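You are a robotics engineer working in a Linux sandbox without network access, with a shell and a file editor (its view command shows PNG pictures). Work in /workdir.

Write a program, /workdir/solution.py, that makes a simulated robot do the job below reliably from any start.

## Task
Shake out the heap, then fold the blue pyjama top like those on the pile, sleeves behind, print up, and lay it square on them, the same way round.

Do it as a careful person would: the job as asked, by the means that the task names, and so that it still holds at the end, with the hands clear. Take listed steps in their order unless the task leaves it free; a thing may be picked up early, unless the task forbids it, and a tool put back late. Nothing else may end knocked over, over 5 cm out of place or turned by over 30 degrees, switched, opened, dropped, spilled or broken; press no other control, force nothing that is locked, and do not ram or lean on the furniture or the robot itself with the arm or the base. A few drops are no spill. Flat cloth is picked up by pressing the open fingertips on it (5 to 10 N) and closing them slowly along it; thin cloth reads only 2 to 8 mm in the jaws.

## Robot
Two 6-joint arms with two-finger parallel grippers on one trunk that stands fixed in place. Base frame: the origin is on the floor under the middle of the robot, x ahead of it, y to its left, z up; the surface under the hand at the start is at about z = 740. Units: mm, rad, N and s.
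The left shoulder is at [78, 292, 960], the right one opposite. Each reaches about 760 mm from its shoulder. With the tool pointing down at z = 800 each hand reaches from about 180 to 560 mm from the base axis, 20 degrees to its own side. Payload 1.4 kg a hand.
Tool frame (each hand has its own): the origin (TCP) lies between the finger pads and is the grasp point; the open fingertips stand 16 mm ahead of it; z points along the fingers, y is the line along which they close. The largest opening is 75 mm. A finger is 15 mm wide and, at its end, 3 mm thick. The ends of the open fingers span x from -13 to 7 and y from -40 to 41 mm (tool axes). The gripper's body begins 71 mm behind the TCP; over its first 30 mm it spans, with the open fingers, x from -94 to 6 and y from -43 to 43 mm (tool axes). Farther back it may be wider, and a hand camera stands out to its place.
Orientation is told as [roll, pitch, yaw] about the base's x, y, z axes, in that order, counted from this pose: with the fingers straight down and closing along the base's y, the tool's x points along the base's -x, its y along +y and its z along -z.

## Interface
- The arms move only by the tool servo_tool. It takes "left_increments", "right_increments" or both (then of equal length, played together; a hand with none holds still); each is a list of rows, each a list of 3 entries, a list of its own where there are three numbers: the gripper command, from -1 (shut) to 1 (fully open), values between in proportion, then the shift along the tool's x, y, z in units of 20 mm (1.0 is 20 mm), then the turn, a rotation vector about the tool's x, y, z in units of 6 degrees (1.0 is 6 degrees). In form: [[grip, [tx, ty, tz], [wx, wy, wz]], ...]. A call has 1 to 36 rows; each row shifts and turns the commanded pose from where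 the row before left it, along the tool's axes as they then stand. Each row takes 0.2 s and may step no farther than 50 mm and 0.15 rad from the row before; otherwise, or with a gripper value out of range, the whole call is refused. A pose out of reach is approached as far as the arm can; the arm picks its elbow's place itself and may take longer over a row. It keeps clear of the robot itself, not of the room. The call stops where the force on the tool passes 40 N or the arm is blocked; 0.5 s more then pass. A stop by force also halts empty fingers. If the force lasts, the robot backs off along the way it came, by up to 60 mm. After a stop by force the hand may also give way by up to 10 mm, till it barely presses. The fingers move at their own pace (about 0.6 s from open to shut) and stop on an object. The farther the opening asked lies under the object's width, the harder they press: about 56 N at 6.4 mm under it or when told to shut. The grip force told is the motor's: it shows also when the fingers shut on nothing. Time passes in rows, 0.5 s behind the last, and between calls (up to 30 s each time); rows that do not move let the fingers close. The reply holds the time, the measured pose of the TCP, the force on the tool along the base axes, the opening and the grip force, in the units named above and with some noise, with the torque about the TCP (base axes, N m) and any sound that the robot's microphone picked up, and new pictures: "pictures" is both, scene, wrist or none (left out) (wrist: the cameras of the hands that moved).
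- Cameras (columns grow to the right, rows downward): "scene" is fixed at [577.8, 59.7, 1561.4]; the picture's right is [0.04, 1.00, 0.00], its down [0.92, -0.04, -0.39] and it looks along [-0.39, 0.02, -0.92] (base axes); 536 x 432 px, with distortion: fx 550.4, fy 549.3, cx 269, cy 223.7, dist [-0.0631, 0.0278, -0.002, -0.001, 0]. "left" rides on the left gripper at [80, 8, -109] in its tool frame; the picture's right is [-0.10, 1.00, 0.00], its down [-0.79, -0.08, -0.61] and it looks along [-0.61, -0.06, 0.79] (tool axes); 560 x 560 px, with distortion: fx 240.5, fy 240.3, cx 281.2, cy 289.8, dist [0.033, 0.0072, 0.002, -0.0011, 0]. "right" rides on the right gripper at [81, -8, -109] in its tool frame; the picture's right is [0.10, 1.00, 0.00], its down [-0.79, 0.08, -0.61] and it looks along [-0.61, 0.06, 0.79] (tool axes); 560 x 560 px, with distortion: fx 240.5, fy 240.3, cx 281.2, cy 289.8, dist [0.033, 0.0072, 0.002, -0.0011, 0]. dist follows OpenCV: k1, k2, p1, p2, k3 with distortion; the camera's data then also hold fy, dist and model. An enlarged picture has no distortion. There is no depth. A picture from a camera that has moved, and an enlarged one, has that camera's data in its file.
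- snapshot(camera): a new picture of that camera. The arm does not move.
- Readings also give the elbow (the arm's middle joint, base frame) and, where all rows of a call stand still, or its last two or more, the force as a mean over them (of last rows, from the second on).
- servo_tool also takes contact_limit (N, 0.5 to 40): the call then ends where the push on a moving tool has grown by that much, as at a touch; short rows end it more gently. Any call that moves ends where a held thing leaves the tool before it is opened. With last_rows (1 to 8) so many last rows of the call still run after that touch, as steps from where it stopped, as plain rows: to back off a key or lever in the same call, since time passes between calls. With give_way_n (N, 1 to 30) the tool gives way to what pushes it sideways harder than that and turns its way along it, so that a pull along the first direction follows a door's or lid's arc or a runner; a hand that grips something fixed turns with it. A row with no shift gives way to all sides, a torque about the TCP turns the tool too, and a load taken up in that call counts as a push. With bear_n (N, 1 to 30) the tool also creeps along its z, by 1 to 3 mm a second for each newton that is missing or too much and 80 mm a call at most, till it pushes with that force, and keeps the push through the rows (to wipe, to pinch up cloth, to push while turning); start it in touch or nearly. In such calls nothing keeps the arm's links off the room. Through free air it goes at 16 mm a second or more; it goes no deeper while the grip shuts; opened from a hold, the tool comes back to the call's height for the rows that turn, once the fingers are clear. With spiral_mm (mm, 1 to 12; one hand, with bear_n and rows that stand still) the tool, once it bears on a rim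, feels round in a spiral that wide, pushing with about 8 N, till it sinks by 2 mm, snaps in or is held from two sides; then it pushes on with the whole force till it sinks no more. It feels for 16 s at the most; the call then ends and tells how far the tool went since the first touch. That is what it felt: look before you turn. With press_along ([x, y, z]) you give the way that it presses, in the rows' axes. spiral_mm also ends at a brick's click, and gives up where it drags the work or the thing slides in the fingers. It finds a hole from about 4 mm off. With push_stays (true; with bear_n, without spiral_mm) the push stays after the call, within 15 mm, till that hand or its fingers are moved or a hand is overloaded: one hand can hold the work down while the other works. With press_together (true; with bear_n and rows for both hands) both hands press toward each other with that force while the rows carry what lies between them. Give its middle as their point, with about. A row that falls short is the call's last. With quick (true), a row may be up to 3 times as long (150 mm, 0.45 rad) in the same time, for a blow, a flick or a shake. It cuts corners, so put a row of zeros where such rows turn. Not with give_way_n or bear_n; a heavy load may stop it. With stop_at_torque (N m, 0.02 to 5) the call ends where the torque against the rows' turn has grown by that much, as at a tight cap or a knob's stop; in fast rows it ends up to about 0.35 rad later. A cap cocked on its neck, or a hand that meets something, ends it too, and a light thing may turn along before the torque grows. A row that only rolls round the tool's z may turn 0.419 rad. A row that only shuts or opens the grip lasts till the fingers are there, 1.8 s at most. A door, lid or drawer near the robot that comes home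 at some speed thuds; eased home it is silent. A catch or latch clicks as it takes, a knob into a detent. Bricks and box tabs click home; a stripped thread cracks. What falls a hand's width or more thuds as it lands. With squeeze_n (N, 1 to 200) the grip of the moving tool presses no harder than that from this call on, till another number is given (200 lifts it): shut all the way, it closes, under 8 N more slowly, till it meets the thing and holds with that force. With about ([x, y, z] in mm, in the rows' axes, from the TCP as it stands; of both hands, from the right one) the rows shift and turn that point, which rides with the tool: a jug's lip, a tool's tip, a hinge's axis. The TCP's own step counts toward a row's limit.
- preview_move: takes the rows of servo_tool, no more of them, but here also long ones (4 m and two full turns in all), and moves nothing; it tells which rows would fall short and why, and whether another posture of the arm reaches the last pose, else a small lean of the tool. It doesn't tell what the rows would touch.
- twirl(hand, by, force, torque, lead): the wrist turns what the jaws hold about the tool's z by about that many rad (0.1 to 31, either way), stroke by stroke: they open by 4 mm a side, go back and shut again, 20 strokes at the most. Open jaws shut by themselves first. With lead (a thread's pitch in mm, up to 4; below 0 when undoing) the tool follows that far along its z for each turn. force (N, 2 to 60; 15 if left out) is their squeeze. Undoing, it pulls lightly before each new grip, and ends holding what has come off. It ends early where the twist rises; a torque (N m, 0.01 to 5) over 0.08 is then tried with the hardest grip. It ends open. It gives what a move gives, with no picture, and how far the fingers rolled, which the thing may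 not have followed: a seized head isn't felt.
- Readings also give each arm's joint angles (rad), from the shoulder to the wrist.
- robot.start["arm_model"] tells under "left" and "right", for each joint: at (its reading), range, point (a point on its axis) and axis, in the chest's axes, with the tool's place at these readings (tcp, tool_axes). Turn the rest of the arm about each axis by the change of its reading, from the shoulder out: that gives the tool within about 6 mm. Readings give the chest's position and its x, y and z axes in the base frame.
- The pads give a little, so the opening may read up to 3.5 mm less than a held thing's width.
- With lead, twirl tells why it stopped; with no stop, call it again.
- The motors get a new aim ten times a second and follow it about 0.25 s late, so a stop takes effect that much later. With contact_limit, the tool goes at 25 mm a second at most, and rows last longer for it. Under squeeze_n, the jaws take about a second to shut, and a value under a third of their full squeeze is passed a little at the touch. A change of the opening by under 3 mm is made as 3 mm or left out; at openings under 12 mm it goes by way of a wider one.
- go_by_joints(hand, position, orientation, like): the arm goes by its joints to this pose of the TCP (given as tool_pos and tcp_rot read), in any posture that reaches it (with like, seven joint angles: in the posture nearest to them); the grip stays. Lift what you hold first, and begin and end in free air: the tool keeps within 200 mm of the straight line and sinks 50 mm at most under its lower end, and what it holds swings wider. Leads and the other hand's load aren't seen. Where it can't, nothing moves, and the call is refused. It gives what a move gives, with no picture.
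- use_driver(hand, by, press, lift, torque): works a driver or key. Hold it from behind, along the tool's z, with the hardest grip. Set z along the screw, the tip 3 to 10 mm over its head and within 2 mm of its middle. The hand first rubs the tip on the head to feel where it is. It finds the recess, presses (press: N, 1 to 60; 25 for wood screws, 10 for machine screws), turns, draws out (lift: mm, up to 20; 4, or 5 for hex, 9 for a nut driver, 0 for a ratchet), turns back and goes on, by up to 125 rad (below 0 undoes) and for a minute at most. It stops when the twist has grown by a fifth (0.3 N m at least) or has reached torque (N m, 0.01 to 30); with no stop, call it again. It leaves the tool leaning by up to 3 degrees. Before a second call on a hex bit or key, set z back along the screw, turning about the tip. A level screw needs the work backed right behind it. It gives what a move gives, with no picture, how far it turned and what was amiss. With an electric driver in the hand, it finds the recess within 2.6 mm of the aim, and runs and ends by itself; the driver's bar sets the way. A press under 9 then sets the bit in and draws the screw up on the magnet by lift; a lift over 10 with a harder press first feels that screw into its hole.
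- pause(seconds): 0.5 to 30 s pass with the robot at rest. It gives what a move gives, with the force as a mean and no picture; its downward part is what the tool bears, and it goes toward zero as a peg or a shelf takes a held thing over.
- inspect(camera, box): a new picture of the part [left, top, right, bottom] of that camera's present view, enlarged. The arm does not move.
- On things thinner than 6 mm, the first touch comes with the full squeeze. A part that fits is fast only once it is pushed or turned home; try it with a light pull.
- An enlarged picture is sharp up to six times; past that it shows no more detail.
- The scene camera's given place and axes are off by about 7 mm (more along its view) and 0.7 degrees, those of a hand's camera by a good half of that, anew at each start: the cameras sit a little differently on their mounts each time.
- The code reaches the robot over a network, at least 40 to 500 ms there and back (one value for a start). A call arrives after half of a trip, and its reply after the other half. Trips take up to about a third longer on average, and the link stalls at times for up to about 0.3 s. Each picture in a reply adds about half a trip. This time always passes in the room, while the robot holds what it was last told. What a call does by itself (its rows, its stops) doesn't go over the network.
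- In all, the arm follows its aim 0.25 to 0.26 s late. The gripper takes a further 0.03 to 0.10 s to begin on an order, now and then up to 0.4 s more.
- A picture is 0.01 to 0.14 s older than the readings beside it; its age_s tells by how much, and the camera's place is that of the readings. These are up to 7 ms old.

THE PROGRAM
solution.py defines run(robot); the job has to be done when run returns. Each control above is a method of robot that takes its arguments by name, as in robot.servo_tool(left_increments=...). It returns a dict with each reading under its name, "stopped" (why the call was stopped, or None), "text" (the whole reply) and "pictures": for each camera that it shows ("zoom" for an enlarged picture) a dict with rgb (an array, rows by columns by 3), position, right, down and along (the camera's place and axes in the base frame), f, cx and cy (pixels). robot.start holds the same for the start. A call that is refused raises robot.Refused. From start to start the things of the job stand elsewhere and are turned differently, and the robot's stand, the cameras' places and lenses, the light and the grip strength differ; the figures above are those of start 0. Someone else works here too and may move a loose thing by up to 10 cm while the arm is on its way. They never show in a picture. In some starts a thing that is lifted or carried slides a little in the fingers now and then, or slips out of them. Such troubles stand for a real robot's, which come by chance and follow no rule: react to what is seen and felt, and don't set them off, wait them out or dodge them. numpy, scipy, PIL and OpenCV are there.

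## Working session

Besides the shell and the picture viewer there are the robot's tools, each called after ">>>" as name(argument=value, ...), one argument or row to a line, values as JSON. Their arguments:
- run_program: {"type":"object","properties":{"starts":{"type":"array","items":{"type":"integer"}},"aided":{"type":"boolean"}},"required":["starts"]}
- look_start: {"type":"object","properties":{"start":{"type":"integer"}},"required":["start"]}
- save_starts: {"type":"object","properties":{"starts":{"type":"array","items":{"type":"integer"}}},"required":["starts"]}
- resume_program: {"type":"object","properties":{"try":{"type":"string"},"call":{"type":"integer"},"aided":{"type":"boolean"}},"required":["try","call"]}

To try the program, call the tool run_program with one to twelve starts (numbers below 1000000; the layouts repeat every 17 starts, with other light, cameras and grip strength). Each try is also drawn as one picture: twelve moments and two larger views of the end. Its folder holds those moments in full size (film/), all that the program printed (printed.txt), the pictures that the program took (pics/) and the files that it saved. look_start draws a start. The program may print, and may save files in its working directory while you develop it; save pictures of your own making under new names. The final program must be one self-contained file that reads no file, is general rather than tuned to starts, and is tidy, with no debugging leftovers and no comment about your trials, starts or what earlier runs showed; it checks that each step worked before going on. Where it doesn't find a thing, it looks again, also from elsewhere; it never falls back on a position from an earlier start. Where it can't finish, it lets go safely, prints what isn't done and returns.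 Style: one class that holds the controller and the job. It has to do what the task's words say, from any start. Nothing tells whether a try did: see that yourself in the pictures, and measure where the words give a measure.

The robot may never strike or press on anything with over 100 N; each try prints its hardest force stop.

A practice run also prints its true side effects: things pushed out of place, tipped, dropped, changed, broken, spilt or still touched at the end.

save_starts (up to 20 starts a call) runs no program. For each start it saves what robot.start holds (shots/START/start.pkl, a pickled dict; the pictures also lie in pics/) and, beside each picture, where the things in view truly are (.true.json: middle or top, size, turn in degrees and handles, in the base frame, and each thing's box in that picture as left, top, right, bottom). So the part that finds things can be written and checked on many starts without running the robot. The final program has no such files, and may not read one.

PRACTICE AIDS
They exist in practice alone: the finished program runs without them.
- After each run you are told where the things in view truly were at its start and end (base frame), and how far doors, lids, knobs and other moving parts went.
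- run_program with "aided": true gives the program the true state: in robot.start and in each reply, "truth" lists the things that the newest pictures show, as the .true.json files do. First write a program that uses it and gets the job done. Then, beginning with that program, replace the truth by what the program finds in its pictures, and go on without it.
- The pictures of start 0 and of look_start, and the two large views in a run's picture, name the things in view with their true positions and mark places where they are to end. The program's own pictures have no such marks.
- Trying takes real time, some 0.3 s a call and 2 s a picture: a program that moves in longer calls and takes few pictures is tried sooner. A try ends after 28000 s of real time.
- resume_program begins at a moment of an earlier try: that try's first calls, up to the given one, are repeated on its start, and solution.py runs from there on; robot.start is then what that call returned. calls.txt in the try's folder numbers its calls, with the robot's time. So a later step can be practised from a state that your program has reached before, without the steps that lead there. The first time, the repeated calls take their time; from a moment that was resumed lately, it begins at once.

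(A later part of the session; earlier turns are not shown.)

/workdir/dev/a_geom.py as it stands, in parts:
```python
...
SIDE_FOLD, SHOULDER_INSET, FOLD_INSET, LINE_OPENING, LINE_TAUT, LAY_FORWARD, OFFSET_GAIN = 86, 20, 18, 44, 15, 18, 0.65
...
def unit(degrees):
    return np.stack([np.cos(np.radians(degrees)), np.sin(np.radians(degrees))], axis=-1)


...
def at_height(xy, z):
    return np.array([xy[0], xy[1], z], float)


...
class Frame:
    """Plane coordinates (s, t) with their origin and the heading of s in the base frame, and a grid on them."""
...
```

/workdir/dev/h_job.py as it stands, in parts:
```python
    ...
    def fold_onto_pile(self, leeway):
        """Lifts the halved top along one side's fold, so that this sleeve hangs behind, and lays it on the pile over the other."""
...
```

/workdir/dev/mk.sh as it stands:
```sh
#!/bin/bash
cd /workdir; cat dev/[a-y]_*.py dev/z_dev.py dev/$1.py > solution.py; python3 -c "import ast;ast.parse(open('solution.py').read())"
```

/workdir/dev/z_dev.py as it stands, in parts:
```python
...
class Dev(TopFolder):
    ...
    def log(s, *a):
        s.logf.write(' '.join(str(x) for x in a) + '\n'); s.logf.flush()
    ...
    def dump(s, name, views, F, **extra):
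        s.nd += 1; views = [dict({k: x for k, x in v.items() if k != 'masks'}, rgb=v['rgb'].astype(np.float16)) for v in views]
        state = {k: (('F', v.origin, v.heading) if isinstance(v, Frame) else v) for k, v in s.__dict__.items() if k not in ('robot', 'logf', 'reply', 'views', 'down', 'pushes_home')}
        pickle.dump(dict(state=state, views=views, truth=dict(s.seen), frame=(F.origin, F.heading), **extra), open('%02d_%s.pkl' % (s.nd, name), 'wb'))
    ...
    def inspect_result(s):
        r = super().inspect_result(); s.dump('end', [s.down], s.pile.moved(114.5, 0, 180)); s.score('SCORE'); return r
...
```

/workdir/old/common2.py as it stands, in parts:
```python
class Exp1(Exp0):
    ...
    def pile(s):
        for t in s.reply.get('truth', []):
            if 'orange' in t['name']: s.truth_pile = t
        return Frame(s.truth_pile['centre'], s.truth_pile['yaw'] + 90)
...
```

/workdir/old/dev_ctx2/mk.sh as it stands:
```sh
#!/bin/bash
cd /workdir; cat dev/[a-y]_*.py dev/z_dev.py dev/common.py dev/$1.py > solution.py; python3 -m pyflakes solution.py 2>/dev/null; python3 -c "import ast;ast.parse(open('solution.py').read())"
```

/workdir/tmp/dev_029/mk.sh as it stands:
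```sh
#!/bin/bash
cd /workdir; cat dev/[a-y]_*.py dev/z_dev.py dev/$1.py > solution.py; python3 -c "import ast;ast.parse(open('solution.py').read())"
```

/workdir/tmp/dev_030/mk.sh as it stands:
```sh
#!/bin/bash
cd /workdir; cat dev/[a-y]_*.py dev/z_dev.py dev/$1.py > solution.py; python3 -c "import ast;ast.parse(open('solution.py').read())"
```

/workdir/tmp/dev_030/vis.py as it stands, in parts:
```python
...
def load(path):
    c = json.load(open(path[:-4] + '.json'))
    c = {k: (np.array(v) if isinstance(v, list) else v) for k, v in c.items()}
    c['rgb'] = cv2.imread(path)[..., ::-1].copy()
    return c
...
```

>>> run_program(
  starts=[0,3,4,6,12,15],
  aided=true,
)

```text
start 0: the program ran to its end; ended at 103 s after 43 calls; force stops 0; side effects: pyjama pile was pushed out of place; picture: runs/033_start0/film.png
truly, at the start (base frame, mm): blue pyjama top middle [461.0, 95.0, 771.0], its own corners (two of the hem, then the upper outer ends) [[383.0, 87.0, 741.0], [456.0, 97.0, 742.0], [514.0, -6.0, 741.0], [406.0, 169.0, 741.0]], the middle of its top edge [546.0, 72.0, 745.0], 20% lying open
truly, at the end (base frame, mm): blue pyjama top middle [461.0, 95.0, 771.0], its own corners (two of the hem, then the upper outer ends) [[383.0, 87.0, 741.0], [456.0, 97.0, 742.0], [514.0, -6.0, 741.0], [406.0, 169.0, 741.0]], the middle of its top edge [546.0, 72.0, 745.0], 20% lying open; folded orange pyjama top middle [449.0, -516.0, 771.0], turned -81.0 degrees; folded green pyjama top middle [452.0, -511.0, 750.0], turned -83.0 degrees

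start 3: the program ran to its end; ended at 103 s after 42 calls; force stops 0; side effects: pyjama pile was pushed out of place; picture: runs/033_start3/film.png
truly, at the start (base frame, mm): blue pyjama top middle [360.0, 139.0, 771.0], its own corners (two of the hem, then the upper outer ends) [[291.0, 101.0, 741.0], [354.0, 139.0, 742.0], [447.0, 66.0, 741.0], [280.0, 186.0, 741.0]], the middle of its top edge [447.0, 151.0, 745.0], 21% lying open
truly, at the end (base frame, mm): blue pyjama top middle [360.0, 139.0, 771.0], its own corners (two of the hem, then the upper outer ends) [[291.0, 101.0, 741.0], [354.0, 139.0, 742.0], [447.0, 66.0, 741.0], [280.0, 186.0, 741.0]], the middle of its top edge [447.0, 151.0, 745.0], 21% lying open; folded orange pyjama top middle [445.0, -503.0, 771.0], turned -97.0 degrees; folded green pyjama top middle [443.0, -509.0, 750.0], turned -98.0 degrees

start 4: the program ran to its end; ended at 100 s after 43 calls; force stops 0; side effects: pyjama pile was pushed out of place; picture: runs/033_start4/film.png
truly, at the start (base frame, mm): blue pyjama top middle [475.0, 56.0, 771.0], its own corners (two of the hem, then the upper outer ends) [[398.0, 42.0, 741.0], [470.0, 58.0, 742.0], [536.0, -40.0, 741.0], [414.0, 126.0, 741.0]], the middle of its top edge [562.0, 40.0, 745.0], 21% lying open
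truly, at the end (base frame, mm): blue pyjama top middle [475.0, 56.0, 771.0], its own corners (two of the hem, then the upper outer ends) [[398.0, 42.0, 741.0], [470.0, 58.0, 742.0], [536.0, -40.0, 741.0], [414.0, 126.0, 741.0]], the middle of its top edge [562.0, 40.0, 745.0], 21% lying open; folded orange pyjama top middle [500.0, -262.0, 771.0], turned -102.0 degrees; folded green pyjama top middle [496.0, -268.0, 750.0], turned -102.0 degrees

start 6: the program ran to its end; ended at 64 s after 22 calls; force stops 0; side effects: pyjama pile was pushed out of place; picture: runs/033_start6/film.png
truly, at the start (base frame, mm): blue pyjama top middle [521.0, 175.0, 771.0], its own corners (two of the hem, then the upper outer ends) [[443.0, 182.0, 741.0], [516.0, 178.0, 742.0], [553.0, 66.0, 741.0], [481.0, 259.0, 741.0]], the middle of its top edge [600.0, 136.0, 745.0], 21% lying open
truly, at the end (base frame, mm): blue pyjama top middle [521.0, 175.0, 771.0], its own corners (two of the hem, then the upper outer ends) [[443.0, 182.0, 741.0], [516.0, 178.0, 742.0], [553.0, 66.0, 741.0], [481.0, 259.0, 741.0]], the middle of its top edge [600.0, 136.0, 745.0], 21% lying open; folded orange pyjama top middle [445.0, -521.0, 771.0], turned -87.0 degrees; folded green pyjama top middle [444.0, -520.0, 750.0], turned -89.0 degrees

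start 12: the program ran to its end; ended at 96 s after 43 calls; force stops 0; side effects: pyjama pile was pushed out of place; picture: runs/033_start12/film.png
truly, at the start (base frame, mm): blue pyjama top middle [547.0, 114.0, 771.0], its own corners (two of the hem, then the upper outer ends) [[469.0, 103.0, 741.0], [541.0, 116.0, 742.0], [603.0, 16.0, 741.0], [488.0, 186.0, 741.0]], the middle of its top edge [633.0, 95.0, 745.0], 20% lying open
truly, at the end (base frame, mm): blue pyjama top middle [547.0, 114.0, 771.0], its own corners (two of the hem, then the upper outer ends) [[469.0, 103.0, 741.0], [541.0, 116.0, 742.0], [603.0, 16.0, 741.0], [488.0, 186.0, 741.0]], the middle of its top edge [633.0, 95.0, 745.0], 20% lying open; folded orange pyjama top middle [451.0, -504.0, 771.0], turned -91.0 degrees; folded green pyjama top middle [450.0, -507.0, 750.0], turned -93.0 degrees

start 15: the program ran to its end; ended at 125 s after 51 calls; force stops 0; side effects: pyjama pile was pushed out of place; picture: runs/033_start15/film.png
truly, at the start (base frame, mm): blue pyjama top middle [399.0, 142.0, 771.0], its own corners (two of the hem, then the upper outer ends) [[324.0, 163.0, 741.0], [395.0, 146.0, 742.0], [411.0, 29.0, 741.0], [375.0, 232.0, 741.0]], the middle of its top edge [470.0, 90.0, 745.0], 20% lying open
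truly, at the end (base frame, mm): blue pyjama top middle [399.0, 142.0, 771.0], its own corners (two of the hem, then the upper outer ends) [[324.0, 163.0, 741.0], [395.0, 146.0, 742.0], [411.0, 29.0, 741.0], [375.0, 232.0, 741.0]], the middle of its top edge [470.0, 90.0, 745.0], 20% lying open; folded orange pyjama top middle [530.0, -312.0, 771.0], turned -127.0 degrees; folded green pyjama top middle [523.0, -308.0, 750.0], turned -128.0 degrees
```

```bash
cd /workdir; grep -hE 'EXP|skip|EXC' runs/033_start*/log.txt | sort | uniq -c | cut -c1-200
```

```text
      1 EXP A 6 step 4 legs 1 h [ 1 -8] moved [126.  -5.] 0.0 orange before [-4.  1.] 3.0 after [-6.  2.] 3.0
      1 EXP A 6 step 4 legs 1 h [-1 -6] moved [127. -18.] -4.0 orange before [-7.  1.] 2.0 after [-8.  1.] 3.0
      1 EXP B 2 step 16 legs 5 h [  0  -8  -8  -9  -9 -10 -10] moved [127. -10.] 2.0 orange before [ 1. -2.] 3.0 after [ 6. -3.] 2.0
      1 EXP B 2 step 16 legs 5 h [ 0 -6 -6 -6 -6 -6 -6] moved [107. -16.] -19.0 orange before [4. 4.] 2.0 after [2. 7.] 4.0
      1 EXP B 2 step 16 legs 5 h [ 0 -7 -8 -8 -9 -9 -9] moved [133.  -9.] 8.0 orange before [ 2. -1.] 3.0 after [ 6. -2.] 3.0
      1 EXP B 2 step 25 legs 1 h [ 0 -9] moved [132.  -1.] 11.0 orange before [ 6. -2.] 3.0 after [ 3. -2.] 3.0
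      1 EXP B 2 step 25 legs 1 h [ 1 -7] moved [129.  20.] 24.0 orange before [ 8. -1.] 3.0 after [-2.  0.] 3.0
      1 EXP B 20 step 10 legs 1 h [  0 -11] moved [132.  10.] -1.0 orange before [-0.  2.] 3.0 after [-2.  1.] 3.0
      1 EXP B 20 step 10 legs 1 h [-2 -7] moved [115. -21.] -11.0 orange before [-2.  2.] 2.0 after [1. 5.] 3.0
      1 EXP B 20 step 4 legs 1 h [  1 -11] moved [136.   6.] 9.0 orange before [-4.  2.] 2.0 after [1. 1.] 2.0
      1 EXP C 2 step 10 legs 1 h [  0 -10] moved [131.  -9.] -1.0 orange before [-6.  2.] 3.0 after [-6.  1.] 1.0
      1 EXP C 2 step 10 legs 1 h [  0 -11] moved [128.   9.] 2.0 orange before [ 6. -3.] 2.0 after [ 7. -3.] 0.0
      1 EXP C 2 step 10 legs 1 h [ 1 -7] moved [151.  27.] 2.0 orange before [-2. -7.] 4.0 after [ 1. -8.] 1.0
      1 EXP C 2 step 16 legs 5 h [  1  -8  -9 -10 -10 -10  -9] moved [132. -17.] -2.0 orange before [-3.  2.] 3.0 after [-3.  1.] 2.0
      1 EXP C 2 step 16 legs 5 h [ 0 -1 -6 -8 -7 -8 -7] moved [128. -27.] -4.0 orange before [ 2. -0.] 3.0 after [ 5. -4.] 2.0
      1 EXP C 2 step 4 legs 1 h [  0 -10] moved [138.   2.] -2.0 orange before [-1.  2.] 3.0 after [-1.  2.] 3.0
      1 EXP C 20 step 4 legs 1 h [-1 -7] moved [148.   1.] 2.0 orange before [-1. -5.] 3.0 after [-4. -4.] 2.0
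     11 skip A 20
     10 skip A 6
      3 skip B 2
      8 skip B 20
      2 skip C 2
      9 skip C 20
```

```bash
cd /workdir && grep -E 'push to|pile at' runs/032_start24/log.txt | cut -c1-120 | paste - - ; grep -E 'push to|pile at' runs/032_start19/log.txt | cut -c1-120 | paste - -;  grep -E 'push to|pile at' runs/032_start33/log.txt | cut -c1-120 | paste - -; grep -B12 -A12 'stopped in row' runs/032_start18/log.txt | cut -c1-330; grep -h -A14 'EXP C 2 step 16' runs/033_start*/log.txt | cut -c1-150 | head -40
```

```text
pile at [ 449.9 -188.4] -45 off [314.9 454.1] -34	push to left [ 417.4 -273.1] -14
pile at [ 414.7 -275.3] -9 off [297.  362.1] 2	push to right [ 334.3 -407.1] -20
pile at [ 341.8 -427. ] -17 off [254.4 199.3] -5	push to right [ 342.9 -484.9] 9
pile at [ 349.5 -491.5] -8 off [274.3 137.5] 3	push to right [ 298.7 -550.9] -22
pile at [ 298.5 -559.6] -23 off [237.3  60.9] -12	push to right [ 332.  -452.3] -3
pile at [ 340.2 -464.7] -5 off [260.1 162. ] 6	push to right [ 342.3 -488.5] 7
pile at [ 359.3 -522.3] 8 off [289.8 109.1] 19	push to right [ 354.4 -554.1] -10
pile at [ 349.1 -554. ] -14 off [285.8  76. ] -3	push to right [ 379.2 -504.4] -39
pile at [ 365.7 -517.9] -35 off [295.3 114.7] -24	push to right [ 317.  -544.1] -42
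pile at [ 315.8 -554.6] -43 off [253.3  69.1] -32	push to right [ 365.9 -427.6] -13
pile at [ 386.5 -437.9] -23 off [300.3 197.2] -12	push to right [ 301.7 -523.4] -31
pile at [ 304.9 -544.7] -24 off [240.7  76.7] -13	push to right [ 339.3 -437.7] -4
pile at [ 351.2 -455.4] -9 off [269.  173.2] 2	push to right [ 352.1 -475.7] 3
pile at [ 363.7 -491.5] 6 off [288.2 140.1] 17	push to right [ 334.9 -565. ] -28
pile at [ 313.9 -565.3] -33 off [253.4  58.2] -22	push to right [ 335.7 -511.8] -36
pile at [ 330.6 -539.6] -39 off [264.9  86.7] -28	push to right [ 390.7 -401.5] -19
pile at [ 401.3 -425.4] -33 off [312.5 212.3] -22	push to right [ 285.6 -530. ] -31
pile at [ 305.  -560.9] -14 off [243.8  60.9] -3	push to right [ 319.2 -517.4] -29
pile at [ 307.6 -534. ] -30 off [241.3  87.8] -19	push to right [ 343.2 -395.8] -3
pile at [ 367.3 -409.3] -18 off [276.1 221.5] -7	push to right [ 289.7 -501.4] -26
pile at [ 442.  -253.6] -75 off [-197.9  482.6] -2	push to right [ 436.3 -209.4] -89
pile at [ 446.5 -209.1] -90 off [-238.9  500.2] -17	push to right [ 410.4 -132.4] -82
pile at [ 405.8 -129.1] -78 off [-327.4  485.1] -5	push to right [ 368.2 -275.1] -93
pile at [ 377.4 -273.4] -89 off [-198.1  415. ] -17	push to right [ 354.  -424.9] -80
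pile at [ 381.4 -416.1] -73 off [-60.8 376.3] -1	push to right [ 260.9 -512.7] -63
pile at [ 266.  -520.7] -46 off [  4.8 235.1] 26	push to right [ 125.2 -575.7] -64
pile at [ 131.5 -587.8] -61 off [28.8 86.7] 12	push to right [  48.6 -590.9] -71
pile at [  30.2 -598.8] -73 off [  9.2 -13.3] -1	
pile at [ 446.7 -293.1] -59 off [181.6 512.6] -21	push to right [ 436.5 -267.1] -68
pile at [ 440.1 -262.6] -69 off [157.9 532.9] -32	push to right [ 374.6 -157.5] -65
pile at [ 370.6 -153. ] -62 off [ 36.3 578.3] -25	push to right [ 388.6 -307. ] -70
pile at [ 398. -299.] -64 off [146.4 478.4] -27	push to right [ 317.9 -413.6] -36
pile at [ 320.  -410.4] -22 off [151.5 342.6] 15	push to right [ 212.5 -521.2] -33
pile at [ 225.  -523.3] -29 off [144.1 195.2] 8	push to right [ 179.4 -549.3] -38
pile at [ 179.8 -545. ] -38 off [121.2 150.6] -1	push to right [  55.7 -639.5] -36
pile at [  62.8 -644.8] -27 off [88.2  0.4] 10	push to right [  -6.2 -592.5] -36
pile at [ -12.9 -582.7] -34 off [-9.6  4.1] 3	
t 73.6 real 305  | l [285 -28 771] e[10 -8  6] F[0 0 2] g2.7 | r [ 353 -517  771] e[3 4 5] F[0 2 1] g2.3
t 74.6 real 311  | l [285 -28 771] e[ 9 -7  6] F[0 0 1] g29.6 | r [ 353 -517  771] e[2 3 4] F[0 0 1] g30.0
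t 75.6 real 317  | l [284 -27 842] e[ 3 -4 -4] F[ 4 -4 -2] g29.6 | r [ 352 -515  842] e[ 3 -3 -2] F[ 0 -1 -1] g30.0
t 78.4 real 322  | l [ 283  -39 1110] e[ 2 -4 -8] F[-2  3 -4] g29.6 | r [ 259 -277 1110] e[ 2 -1 -2] F[ 0 -1  0] g30.0
hem [[610.0, 133.0], [613.0, -166.0]] 299
t 83.7 real 330  | l [ 561 -111  827] e[-3  2  4] F[-12   7   0] g32.8 | r [ 600 -371  829] e[-2  4  7] F[-8  0 -2] g33.1
shift left [19.  4.] [18.1  6.3] 0.98
shift right [  0. -13.] [-3.3 -6.6] 0.94
t 85.8 real 332  | l [574 -94 779] e[ 0 -3  8] F[1 0 1] g32.8 | r [ 595 -371  781] e[ 2  4 12] F[1 0 2] g33.1
t 87.2 real 337  | l [574 -92 745] e[ 1 -4 13] F[-5  3  3] g32.8 | r [ 593 -374  747] e[ 4  4 14] F[0 2 2] g33.1
t 88.8 real 347  | l [574 -92 728] e[  6 -11  29] F[-6  2  4] g2.3 | r [ 593 -374  734] e[ 7  2 25] F[-4  1  6] g2.0
t 91.8 real 370  | l [ 407 -120 1153] e[ -1  -3 -12] F[ 6 -8  6] g2.0 | r [ 443 -378 1155] e[ 2 -1 -7] F[-3  3 -7] g2.0
t 92.9 real 379 ['stopped in row 2 (right hand): the force on the tool passed its limit at 40 N (the readings are from after the stop); the commanded pose is now the measured one'] | l [ 405 -108 1230] e[  0 -12 -83] F[ 1 -1  0] g2.0 | r [ 443 -388 1233] e[  3   5 -73] F[0 1 0] g2.0
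SETBACK an arm was stopped
t 96.8 real 405  | l [ 316 -135  787] e[6 1 8] F[-3  6  1] g2.0 | r [ 350 -394  787] e[6 2 7] F[-1  2  3] g2.0
t 97.8 real 413  | l [ 316 -135  787] e[6 0 8] F[-2  5  1] g40.2 | r [ 350 -394  787] e[6 2 7] F[0 1 2] g39.8
t 99.0 real 416  | l [ 316 -135  899] e[  2   1 -12] F[ 0  0 -2] g40.2 | r [ 351 -394  898] e[ 1  3 -5] F[ 0  1 -3] g39.8
t 103.4 real 421  | l [ 304  -41 1110] e[ 0 -4 -3] F[ 1 -2  0] g40.2 | r [ 259 -276 1110] e[ 1 -1 -5] F[ 0 -1 -2] g39.8
cuffs [[413.0, -64.0], [387.0, -408.0]]
t 107.7 real 427  | l [414 -69 880] e[-1 -1  8] F[-4  5  1] g30.0 | r [ 396 -400  880] e[-1  0  5] F[ 3 -1  2] g30.0
shift left [-3. -5.] [-2.1 -4. ] 0.94
shift right [-16.  -4.] [-13.4  -1.4] 0.97
t 109.9 real 432  | l [414 -73 782] e[ 0 -1  7] F[-6  6  1] g30.0 | r [ 381 -403  782] e[3 0 6] F[1 1 3] g30.0
t 111.3 real 441  | l [414 -72 748] e[ 2 -5 13] F[-1  0  2] g30.0 | r [ 379 -402  748] e[ 3 -1 10] F[-1  1  7] g30.0
t 112.9 real 452  | l [414 -72 737] e[ 6 -8 23] F[-2  1  5] g3.1 | r [ 379 -402  748] e[ 1  0 11] F[-1  2  6] g2.0
EXP C 2 step 16 legs 5 h [ 0 -1 -6 -8 -7 -8 -7] moved [128. -27.] -4.0 orange before [ 2. -0.] 3.0 after [ 5. -4.] 2.0
skip A 6
skip B 2
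skip B 20
--
EXP C 2 step 16 legs 5 h [  1  -8  -9 -10 -10 -10  -9] moved [132. -17.] -2.0 orange before [-3.  2.] 3.0 after [-3.  1.] 2.0
skip A 6
skip B 2
skip B 20
```

View /workdir/runs/032_start18/film.png

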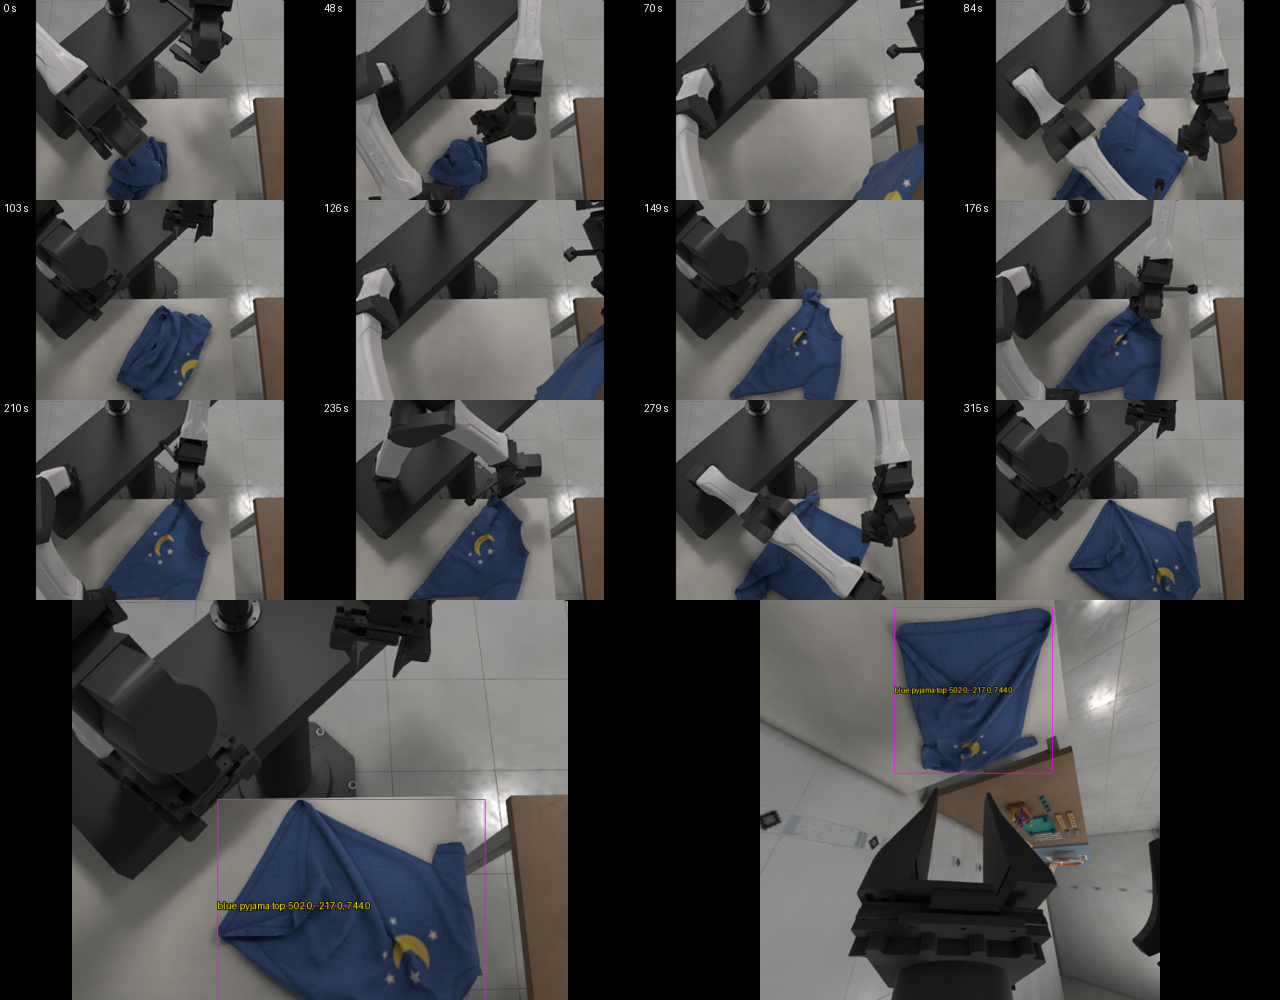

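```bash
cd /workdir && python3 dev/st.py 032 '22,24,31,20,17,19,25,33' 'flap:0,flat:0,hem:-1,end' 0.8 8; grep -h -A3 -E 'left offset|line width' runs/032_start{22,24,17,19}/log.txt | cut -c1-170 | head -5; for s in 17 19 22 24 25 31 33; do echo == $s; awk '/^HALF/{n++} n==2' runs/032_start$s/log.txt | sed -n '2,/RESULT/p' | grep -E '^t |shift' | cut -c1-150 | head -8; done
```

```text
left offset [-13.6 -11.2]
t 179.7 real 669  | l [ 282  220 1110] e[ 5 -3  2] F[ 2 -2  2] g26.1 | r [ 336  -45 1110] e[-3 -1  0] F[-3 -3 -4] g74.9
TRUE neck [ 2. -0.] own [[17, -144], [21, 144], [120, 158], [93, -159]] top 776.0
HALF L 207 skew 0.7 packet [  -6. -209.] [208. 183.] body -5.0
--
== 17
t 166.8 real 619  | l [409 161 830] e[ 4 -1  6] F[3 0 1] g43.9 | r [502  27 830] e[-1  2  2] F[-6 -2  0] g43.9
shift left [-5.  1.] [6.1 7.4] 0.97
shift right [-4. -1.] [-8.3 -4.4] 0.99
t 169.0 real 624  | l [413 170 782] e[ 3 -2  7] F[0 0 1] g43.9 | r [496  14 782] e[-5  0 -8] F[ 7  4 -1] g43.9
t 170.5 real 633  | l [411 172 748] e[ 3 -2 12] F[ 0 -1  5] g43.9 | r [499  13 748] e[ 0  5 16] F[3 2 3] g43.9
t 176.6 real 684  | l [411 172 742] e[ 6 -3 17] F[-1  0  9] g7.0 | r [499  13 734] e[ 5 10 28] F[-2 -1  6] g6.3
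t 179.8 real 710  | l [ 430  193 1097] e[  3   1 -11] F[-1  1 -5] g6.7 | r [ 530   43 1093] e[ -4   3 -16] F[7 7 4] g5.9
t 184.4 real 746  | l [ 382 -220 1139] e[ 5  2 -7] F[-2  5 -5] g4.3 | r [ 477 -375 1143] e[-4  9 -6] F[-2  1 -3] g5.9
== 19
t 180.9 real 631  | l [378 110 830] e[3 1 6] F[1 0 2] g43.6 | r [463 -33 830] e[-3 -2  4] F[-6 -2  0] g43.6
shift left [-2. -1.] [-3.3 -1.7] 0.98
shift right [ 2. -4.] [4.2 0.1] 1.0
t 183.3 real 633  | l [372 113 782] e[4 1 5] F[1 0 2] g43.6 | r [470 -38 782] e[3 1 8] F[1 1 2] g43.6
t 184.9 real 641  | l [370 112 748] e[ 7 -1 13] F[-1  2  7] g43.6 | r [468 -39 748] e[ 4  2 14] F[ 0 -1  3] g43.6
t 191.1 real 685  | l [370 112 745] e[10 -5 16] F[-2  2  9] g5.6 | r [468 -39 734] e[13  8 27] F[-1  0  8] g5.6
t 194.5 real 711  | l [ 406  138 1097] e[-2 -3 -1] F[-4  0 -5] g5.3 | r [ 494  -22 1094] e[ 1  2 -8] F[-6 -4 -6] g5.3
t 199.0 real 738  | l [ 336 -217 1140] e[-4  1 -4] F[-3  6 -4] g5.3 | r [ 389 -395 1141] e[-1  2 -7] F[-1  2 -3] g5.3
== 22
t 184.9 real 677  | l [401 165 830] e[1 1 7] F[0 0 1] g44.5 | r [484  27 830] e[-3 -1  5] F[-13  -7  -1] g44.1
shift left [-9.  9.] [-5.6  4.4] 0.98
shift right [ 7. -3.] [ 3.6 -1. ] 0.98
t 187.4 real 679  | l [393 174 782] e[ 1 -1  7] F[ 0 -1  2] g44.5 | r [490  19 782] e[ 1  2 10] F[-1  0  1] g44.1
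t 189.1 real 687  | l [393 174 748] e[ 1 -1 14] F[-3  1  9] g44.5 | r [489  17 748] e[ 2  3 14] F[-3 -1  3] g44.1
t 195.3 real 737  | l [393 174 746] e[ 6 -3 15] F[-3  0  9] g5.1 | r [489  17 732] e[ 7  9 28] F[-4 -2  7] g6.2
t 198.6 real 766  | l [ 424  197 1097] e[ 2 -2 -7] F[-1  2 -4] g5.1 | r [ 515   36 1093] e[  0   4 -14] F[-5 -6 -7] g6.2
t 203.3 real 802  | l [ 371 -227 1139] e[1 3 0] F[-1  5 -5] g4.7 | r [ 462 -389 1143] e[-4  9 -3] F[-3  2 -3] g6.2
== 24
t 187.6 real 644  | l [391 165 830] e[1 3 5] F[1 0 2] g43.8 | r [488  28 830] e[-2 -1  4] F[-3 -1  0] g44.1
shift left [-2.  0.] [-2.  -0.6] 0.96
shift right [0. 0.] [1.6 1.2] 1.0
t 189.7 real 646  | l [387 167 782] e[2 2 6] F[0 0 2] g43.8 | r [492  22 782] e[1 1 8] F[0 0 1] g44.1
t 191.1 real 654  | l [386 166 748] e[ 4  2 11] F[-1  1  8] g43.8 | r [491  21 748] e[ 3  3 15] F[2 1 4] g44.1
t 193.5 real 675  | l [386 166 744] e[ 7  0 15] F[-2  1  9] g3.5 | r [491  21 732] e[ 8  9 29] F[-3  0  8] g4.5
t 196.8 real 702  | l [ 413  197 1097] e[ 2 -2 -7] F[ 0  1 -3] g3.5 | r [ 516   43 1093] e[ -1   4 -14] F[10  8  6] g4.2
t 201.1 real 731  | l [ 346 -199 1140] e[ 1  4 -1] F[ 0  1 -2] g3.5 | r [ 472 -339 1140] e[-5  7 -3] F[-4  4 -3] g4.2
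== 25
t 165.5 real 620  | l [398 157 830] e[4 3 6] F[-1  0  2] g43.8 | r [488  16 830] e[0 1 5] F[-6 -4  0] g43.5
shift left [-1.  3.] [1.4 2.9] 0.96
shift right [11. -6.] [ 0.4 -5.6] 0.99
t 167.7 real 622  | l [397 163 782] e[5 0 8] F[ 0 -1  2] g43.8 | r [491   3 782] e[ 2  4 12] F[1 0 1] g43.5
t 169.1 real 629  | l [394 164 748] e[ 5 -1 14] F[-1  0  7] g43.8 | r [490   1 748] e[ 3  5 14] F[3 2 4] g43.5
t 175.2 real 674  | l [394 164 746] e[ 8 -3 16] F[-1  1  8] g6.2 | r [490   1 732] e[ 5  7 28] F[-2 -2  8] g5.0
t 178.6 real 699  | l [ 419  190 1097] e[ 1 -5 -1] F[2 0 0] g6.0 | r [ 519   27 1093] e[ -3   1 -20] F[4 2 1] g4.8
t 183.1 real 729  | l [ 376 -239 1138] e[ 1  6 -4] F[-1  4 -4] g3.8 | r [ 511 -372 1144] e[-2  7 -7] F[-3  2 -3] g4.8
== 31
t 196.2 real 714  | l [399 160 830] e[1 3 7] F[0 0 2] g43.7 | r [494  20 830] e[-3 -1  6] F[-12  -7   0] g43.7
shift left [-5.  3.] [3.7 6.5] 0.98
shift right [  5. -11.] [-2.9 -7.6] 0.99
t 199.1 real 716  | l [400 169 782] e[1 1 5] F[ 0 -1  1] g43.7 | r [494   5 782] e[ 0  2 10] F[-1  0  1] g43.7
t 200.9 real 723  | l [399 168 748] e[ 3  1 13] F[-1  1  8] g43.7 | r [494   4 748] e[ 1  3 15] F[-1  0  3] g43.7
t 204.1 real 746  | l [399 168 745] e[ 5 -1 16] F[-2  0 10] g3.4 | r [494   4 733] e[ 5  8 28] F[-6 -3  6] g2.5
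t 205.7 real 758  | r [494   4 733] e[16 14 30] F[-2  0  5] g44.0
t 207.2 real 769  | r [510  18 793] e[ -6  -3 -19] F[ 4  3 -4] g44.0
== 33
t 194.0 real 742  | l [371  86 830] e[2 1 5] F[0 0 2] g44.5 | r [446 -64 830] e[0 1 3] F[-6 -2  1] g43.8
shift left [2. 3.] [4.4 3.1] 0.97
shift right [ 1. -7.] [-3.4 -5.1] 1.0
t 196.3 real 746  | l [373  94 782] e[ 2 -2  5] F[ 1 -1  2] g44.5 | r [445 -74 782] e[3 3 7] F[1 1 2] g43.8
t 197.9 real 755  | l [372  95 748] e[ 3 -3 12] F[-1 -1  5] g44.5 | r [443 -76 748] e[ 4  3 14] F[1 1 5] g43.8
t 200.6 real 781  | l [372  95 743] e[ 9 -8 16] F[ 0 -1  9] g5.1 | r [443 -76 738] e[ 8  6 23] F[0 0 8] g4.5
t 203.8 real 823  | l [ 400  112 1097] e[-2 -5 -2] F[-6  2 -8] g5.1 | r [ 478  -54 1095] e[ 0 -1  2] F[6 4 6] g4.5
t 208.2 real 884  | l [ 351 -275 1137] e[ 2  2 -2] F[-2  6 -3] g5.1 | r [ 434 -439 1143] e[-4  5 -1] F[-3  3 -4] g4.5
```

View /workdir/tmp/a.png

```text
read_image /workdir/tmp/a.png failed: ret.returncode=1, ret.stderr=b'convert: the picture is 5208x2604 pixels; each side may be at most 4096\n'
```

```bash
cd /workdir && cat dev/st.py; python3 dev/st.py 032 '22,24,31,20,17,19' 'flap:0,flat:0,hem:-1,end' 2.2 8
```

```text
exec(open('/workdir/dev/off.py').read())
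# usage: st.py run 'starts|*' 'name[:i],...' [res] [cols]   (i = index among the dumps of that name)
run=sys.argv[1]; starts=sys.argv[2].split(',') if sys.argv[2]!='*' else sorted([d.split('start')[1] for d in glob.glob(f'runs/{run}_start*')],key=lambda k:int(k.split('_')[0])); names=sys.argv[3].split(','); res=float(sys.argv[4]) if len(sys.argv)>4 else 2
ims=[]
for k in starts:
    for n in names:
        n,_,i=n.partition(':'); fs=sorted(glob.glob(f'runs/{run}_start{k}/[0-9]*_{n}.pkl'))
        if i: fs=fs[int(i):][:1]
        if not fs: ims.append(np.zeros((10,10,3),np.uint8)); continue
        for f in fs:
            s,d=revive(f); F=Frame(*d['frame']); sr,tr,z,k_=((-70,300),(-185,185),785 if n=='pile' else 800,.711) if n in('end','pile','push') else ((200,720),(-260,260),744,1) if n=='flap' else ((-146,374),(-260,260),750,1) if n=='hem' else ((-50,470),(-260,260),744,1)
            g=Frame(F.origin,F.heading,sr,tr,res*k_); P=g.points(z); acc=0; W=0
            for v in d['views']:
                u,w=s.project(v,P); ok=cv2.remap(s.colours(v)['clear'].astype(np.uint8),u,w,cv2.INTER_NEAREST)*1e9/np.linalg.norm(P-v['position'],axis=-1)**3; ok=(ok/10)**16+1e-60*(u>0)
                acc=acc+cv2.remap(v['rgb'],u,w,cv2.INTER_CUBIC)*ok[...,None]; W=W+ok
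            im=((acc/np.maximum(W,1e-90)[...,None]).clip(0,2)**0.8*235).clip(0,255).astype(np.uint8)
            c=lambda a,b:(int((b-tr[0])/g.cell),int((a-sr[0])/g.cell))
            if n in('end','pile','push'): cv2.rectangle(im,c(0,-95),c(229,95),(255,60,60),1)
            for e,col in zip(d.get('ends',[]),((255,0,0),(0,255,0))): cv2.circle(im,c(*F.st(e)),4,col,1)
            ims.append(label(im[::-1,::-1],f'{k} {os.path.basename(f)[:-4]}'))
save('tmp/a.png',grid(ims,int(sys.argv[5]) if len(sys.argv)>5 else 6))
```

View /workdir/tmp/a.png

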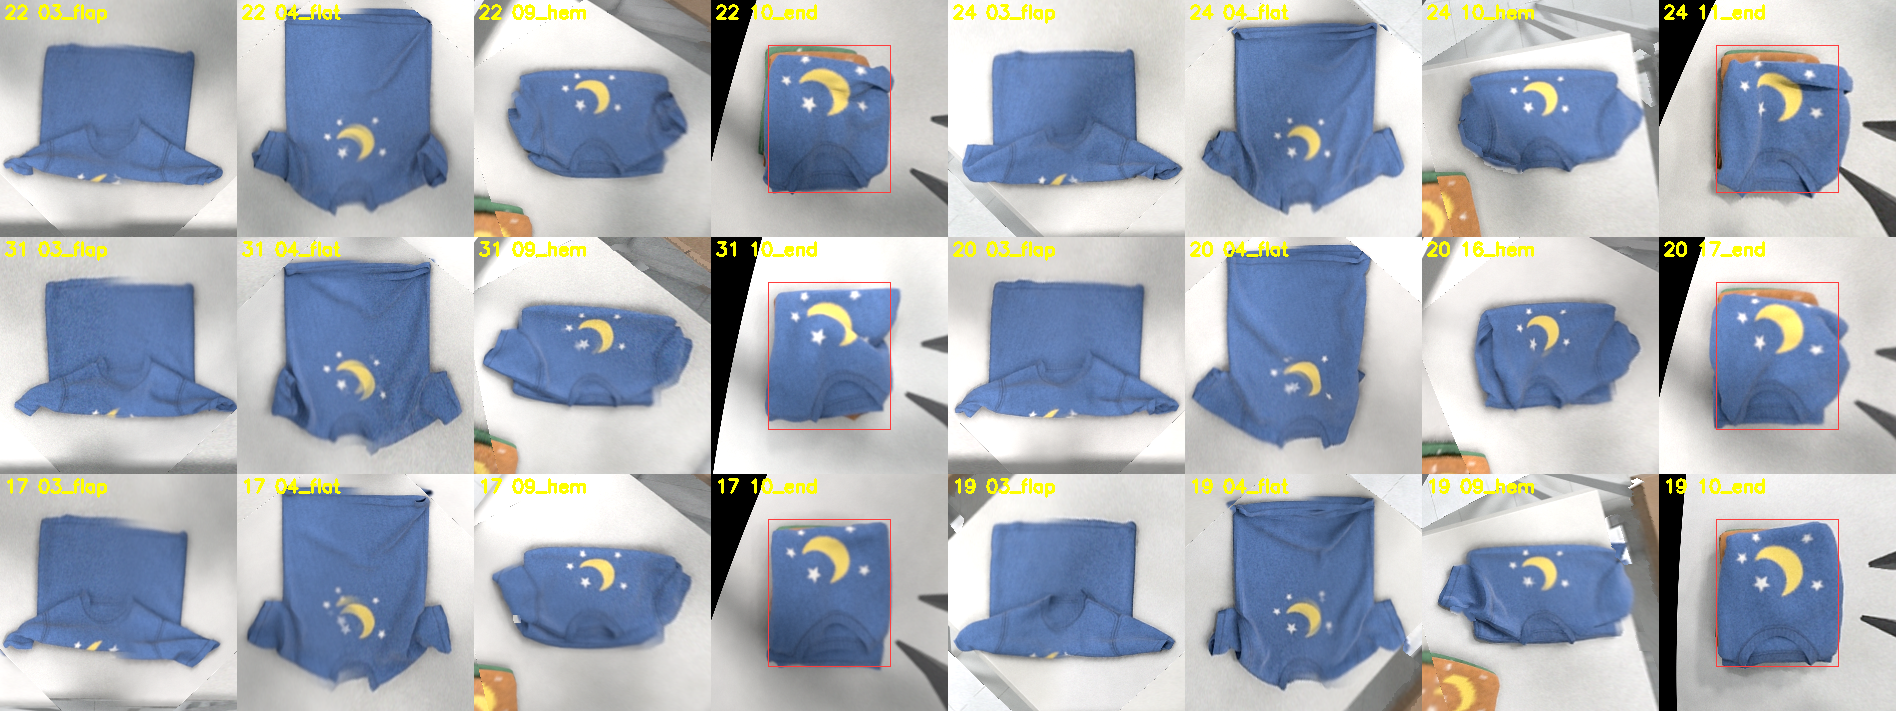

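```bash
cd /workdir && cat dev/off.py; for s in 22 24 31 20; do t=$(grep -A1 'left offset' runs/032_start$s/log.txt | tail -1 | cut -d' ' -f2); echo $s $t; grep " $t s" runs/032_start$s/calls.txt; done
cat > dev/exp18.py <<'E'
import glob, re, json
SRC = '032'
class Exp(Dev):
    def work(s):
        d = pickle.load(open(sorted(glob.glob(f'/workdir/runs/{SRC}_start{s.N}/*_hem.pkl'))[-1], 'rb'))
        for k, v in d['state'].items():
            if k not in ('t0', 'nd', 'N'): setattr(s, k, Frame(v[1], v[2]) if isinstance(v, tuple) and len(v) == 3 and isinstance(v[0], str) else v)
        views = [dict(v, rgb=v['rgb'].astype(np.float32)) for v in d['views']]
        off = [float(x) for x in re.findall(r'left offset \[\s*(\S+)\s+(\S+)\s*\]', open(f'/workdir/runs/{SRC}_start{s.N}/log.txt').read())[-1]]
        s.pile_offsets = lambda: {"left": at_height(np.clip(off[1], -20, 20) * OFFSET_GAIN * unit(s.pile.heading + 90), 0), "right": np.zeros(3)}
        s.look = lambda *a, **k: views
        V = json.load(open('/workdir/tmp/variant.json')); s.log('VARIANT', V); globals().update(V)
        s.fold_onto_pile(1.0); s.inspect_result()
    def carry(s, ways, **o):
        n = len(ways['left']) if isinstance(ways['left'], list) else 1
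        if n > 5 and FILM:
            for a, b in ((0, 3), (3, 5), (5, n)): super().carry({h: w[a:b] for h, w in ways.items()}, **dict(o, settle=0, pictures='both'))
        else: super().carry(ways, **dict(o, pictures='both' if FILM else 'none'))
E
echo '{"FILM": 1}' > tmp/variant.json; bash dev/mk.sh exp18
```

```text
import sys, glob, pickle, time, os; sys.path.insert(0,'/workdir/dev')
from vis import grid, label, save
src=''.join(open(f).read() for f in sorted(glob.glob('/workdir/dev/[a-y]_*.py'))); exec(compile(src,'core','exec'))
np.set_printoptions(precision=1, suppress=True, linewidth=200)
def revive(path):
    d=pickle.load(open(glob.glob(path)[0],'rb')); s=TopFolder.__new__(TopFolder); s.seat_error={h:np.zeros(3) for h in HANDS}; s.__dict__.update({k:Frame(*v[1:]) if isinstance(v,tuple) and v[:1]==('F',) else v for k,v in d['state'].items()}); s.note=lambda *a:None
    for v in d['views']: v['rgb']=v['rgb'].astype(np.float32)
    return s,d
def plane(box,res,z):
    X,Y=np.meshgrid(np.arange(box[1],box[0],-res),np.arange(box[3],box[2],-res),indexing='ij'); return np.stack([X,Y,np.full(X.shape,z)],-1).astype(float)
def mosaic(s,views,box,res,z=740):
    P=plane(box,res,z); acc=np.zeros(P.shape); W=np.zeros(P.shape[:2])
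    for v in views:
        u,w=s.project(v,P); im=cv2.remap(v['rgb'],u,w,cv2.INTER_LINEAR)*190
        ok=cv2.erode(((v['rgb'].max(-1)>0.36)|(v['rgb'].max(-1)>1.5*v['rgb'].min(-1)+0.02)).astype(np.uint8),np.ones((5,5)))
        ok=cv2.remap(ok,u,w,cv2.INTER_NEAREST)*1e9/np.linalg.norm(P-v['position'],axis=-1)**3
        acc+=im*ok[...,None]; W+=ok
    return (acc/np.maximum(W,1e-6)[...,None]).clip(0,255).astype(np.uint8)

def u8(v): return (v['rgb']*190).clip(0,255).astype(np.uint8)
def top(s,v,box,res,z=742): return cv2.remap(u8(v),*s.project(v,plane(box,res,z)),cv2.INTER_LINEAR)
def px(p,box,res): return (int(round((box[3]-p[1])/res)),int(round((box[1]-p[0])/res)))
22 179.7
54 179.7 s servo_tool
24 183.1
63 183.1 s servo_tool
31 190.9
54 190.9 s servo_tool
20 371.9
165 371.9 s servo_tool
```

>>> resume_program(
  try="032_start22",
  call=54,
  aided=true,
)

```text
start 22: the program crashed; ended at 180 s after 0 calls; force stops 0; side effects: pyjama pile was pushed out of place; picture: runs/034_start22/film.png
truly, at the start (base frame, mm): blue pyjama top middle [436.0, 78.0, 771.0], its own corners (two of the hem, then the upper outer ends) [[358.0, 70.0, 741.0], [431.0, 80.0, 742.0], [488.0, -23.0, 741.0], [381.0, 153.0, 741.0]], the middle of its top edge [521.0, 55.0, 745.0], 20% lying open
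truly, at the end (base frame, mm): blue pyjama top middle [521.0, 135.0, 748.0], its own corners (two of the hem, then the upper outer ends) [[692.0, 133.0, 741.0], [445.0, -15.0, 749.0], [381.0, 62.0, 746.0], [664.0, 206.0, 755.0]], the middle of its top edge [577.0, 45.0, 747.0], 51% lying open; folded orange pyjama top middle [474.0, -251.0, 771.0], turned -151.0 degrees; folded green pyjama top middle [459.0, -246.0, 750.0], turned -152.0 degrees
Traceback (most recent call last):
  File "solution.py", line 1459, in run
    s = Exp(robot); V = VAR.get(s.N, {}); s.log(s.N, V); globals().update(V)
                        ^^^
NameError: name 'VAR' is not defined
```

>>> resume_program(
  try="032_start24",
  call=63,
  aided=true,
)

```text
start 24: the program crashed; ended at 183 s after 0 calls; force stops 0; side effects: pyjama pile was pushed out of place; picture: runs/035_start24/film.png
truly, at the start (base frame, mm): blue pyjama top middle [496.0, 72.0, 771.0], its own corners (two of the hem, then the upper outer ends) [[459.0, 140.0, 741.0], [496.0, 77.0, 742.0], [422.0, -15.0, 741.0], [544.0, 151.0, 741.0]], the middle of its top edge [507.0, -16.0, 745.0], 20% lying open
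truly, at the end (base frame, mm): blue pyjama top middle [517.0, 148.0, 749.0], its own corners (two of the hem, then the upper outer ends) [[672.0, 189.0, 742.0], [447.0, -5.0, 743.0], [392.0, 60.0, 741.0], [676.0, 259.0, 741.0]], the middle of its top edge [576.0, 57.0, 747.0], 50% lying open; folded orange pyjama top middle [451.0, -194.0, 771.0], turned -136.0 degrees; folded green pyjama top middle [451.0, -191.0, 750.0], turned -139.0 degrees
Traceback (most recent call last):
  File "solution.py", line 1459, in run
    s = Exp(robot); V = VAR.get(s.N, {}); s.log(s.N, V); globals().update(V)
                        ^^^
NameError: name 'VAR' is not defined
```

```bash
cd /workdir; echo 'VAR = {}' >> dev/exp18.py; bash dev/mk.sh exp18
```

```text
(no output)
```

>>> resume_program(
  try="032_start22",
  call=54,
  aided=true,
)

```text
start 22: the program ran to its end; ended at 180 s after 0 calls; force stops 0; side effects: pyjama pile was pushed out of place; picture: runs/036_start22/film.png
truly, at the start (base frame, mm): blue pyjama top middle [436.0, 78.0, 771.0], its own corners (two of the hem, then the upper outer ends) [[358.0, 70.0, 741.0], [431.0, 80.0, 742.0], [488.0, -23.0, 741.0], [381.0, 153.0, 741.0]], the middle of its top edge [521.0, 55.0, 745.0], 20% lying open
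truly, at the end (base frame, mm): blue pyjama top middle [521.0, 135.0, 748.0], its own corners (two of the hem, then the upper outer ends) [[692.0, 133.0, 741.0], [445.0, -15.0, 749.0], [381.0, 62.0, 746.0], [664.0, 206.0, 755.0]], the middle of its top edge [577.0, 45.0, 747.0], 51% lying open; folded orange pyjama top middle [474.0, -251.0, 771.0], turned -151.0 degrees; folded green pyjama top middle [459.0, -246.0, 750.0], turned -152.0 degrees
```

>>> resume_program(
  try="032_start24",
  call=63,
  aided=true,
)

```text
start 24: the program ran to its end; ended at 183 s after 0 calls; force stops 0; side effects: pyjama pile was pushed out of place; picture: runs/037_start24/film.png
truly, at the start (base frame, mm): blue pyjama top middle [496.0, 72.0, 771.0], its own corners (two of the hem, then the upper outer ends) [[459.0, 140.0, 741.0], [496.0, 77.0, 742.0], [422.0, -15.0, 741.0], [544.0, 151.0, 741.0]], the middle of its top edge [507.0, -16.0, 745.0], 20% lying open
truly, at the end (base frame, mm): blue pyjama top middle [517.0, 148.0, 749.0], its own corners (two of the hem, then the upper outer ends) [[672.0, 189.0, 742.0], [447.0, -5.0, 743.0], [392.0, 60.0, 741.0], [676.0, 259.0, 741.0]], the middle of its top edge [576.0, 57.0, 747.0], 50% lying open; folded orange pyjama top middle [451.0, -194.0, 771.0], turned -136.0 degrees; folded green pyjama top middle [451.0, -191.0, 750.0], turned -139.0 degrees
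```

```bash
cd /workdir; cut -c1-170 runs/036_start22/log.txt; ls runs/036_start22/pics | grep png | tr '\n' ' '
```

```text
22 {}
VARIANT {'FILM': 1}
EXC AttributeError("Can't get local object 'Exp.work.<locals>.<lambda>'") [('run', 1460), ('work', 1475), ('fold_onto_pile', 1330), ('see_half', 1308), ('see_top', 1436),
075_left.png 075_right.png 
```

```bash
cd /workdir && sed -i "s/if k not in ('robot', 'logf', 'reply', 'views', 'down', 'pushes_home')}/if k not in ('robot', 'logf', 'reply', 'views', 'down') and not callable(v)}/" dev/z_dev.py; bash dev/mk.sh exp18
```

```text
(no output)
```

>>> resume_program(
  try="032_start22",
  call=54,
  aided=true,
)

```text
start 22: the program ran to its end; ended at 227 s after 14 calls; force stops 0; side effects: pyjama pile was pushed out of place; picture: runs/038_start22/film.png
truly, at the start (base frame, mm): blue pyjama top middle [436.0, 78.0, 771.0], its own corners (two of the hem, then the upper outer ends) [[358.0, 70.0, 741.0], [431.0, 80.0, 742.0], [488.0, -23.0, 741.0], [381.0, 153.0, 741.0]], the middle of its top edge [521.0, 55.0, 745.0], 20% lying open
truly, at the end (base frame, mm): blue pyjama top middle [479.0, -258.0, 796.0], its own corners (two of the hem, then the upper outer ends) [[570.0, -344.0, 784.0], [488.0, -368.0, 782.0], [513.0, -264.0, 794.0], [468.0, -261.0, 793.0]], the middle of its top edge [525.0, -345.0, 791.0], 28% lying open; folded orange pyjama top middle [471.0, -251.0, 771.0], turned -152.0 degrees; folded green pyjama top middle [457.0, -246.0, 750.0], turned -153.0 degrees
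```

>>> resume_program(
  try="032_start24",
  call=63,
  aided=true,
)

```text
start 24: the program ran to its end; ended at 225 s after 14 calls; force stops 0; side effects: pyjama pile was pushed out of place; picture: runs/039_start24/film.png
truly, at the start (base frame, mm): blue pyjama top middle [496.0, 72.0, 771.0], its own corners (two of the hem, then the upper outer ends) [[459.0, 140.0, 741.0], [496.0, 77.0, 742.0], [422.0, -15.0, 741.0], [544.0, 151.0, 741.0]], the middle of its top edge [507.0, -16.0, 745.0], 20% lying open
truly, at the end (base frame, mm): blue pyjama top middle [454.0, -192.0, 795.0], its own corners (two of the hem, then the upper outer ends) [[531.0, -259.0, 783.0], [472.0, -315.0, 782.0], [480.0, -186.0, 787.0], [440.0, -199.0, 782.0]], the middle of its top edge [526.0, -273.0, 793.0], 28% lying open; folded orange pyjama top middle [451.0, -194.0, 771.0], turned -136.0 degrees; folded green pyjama top middle [451.0, -191.0, 750.0], turned -139.0 degrees
```

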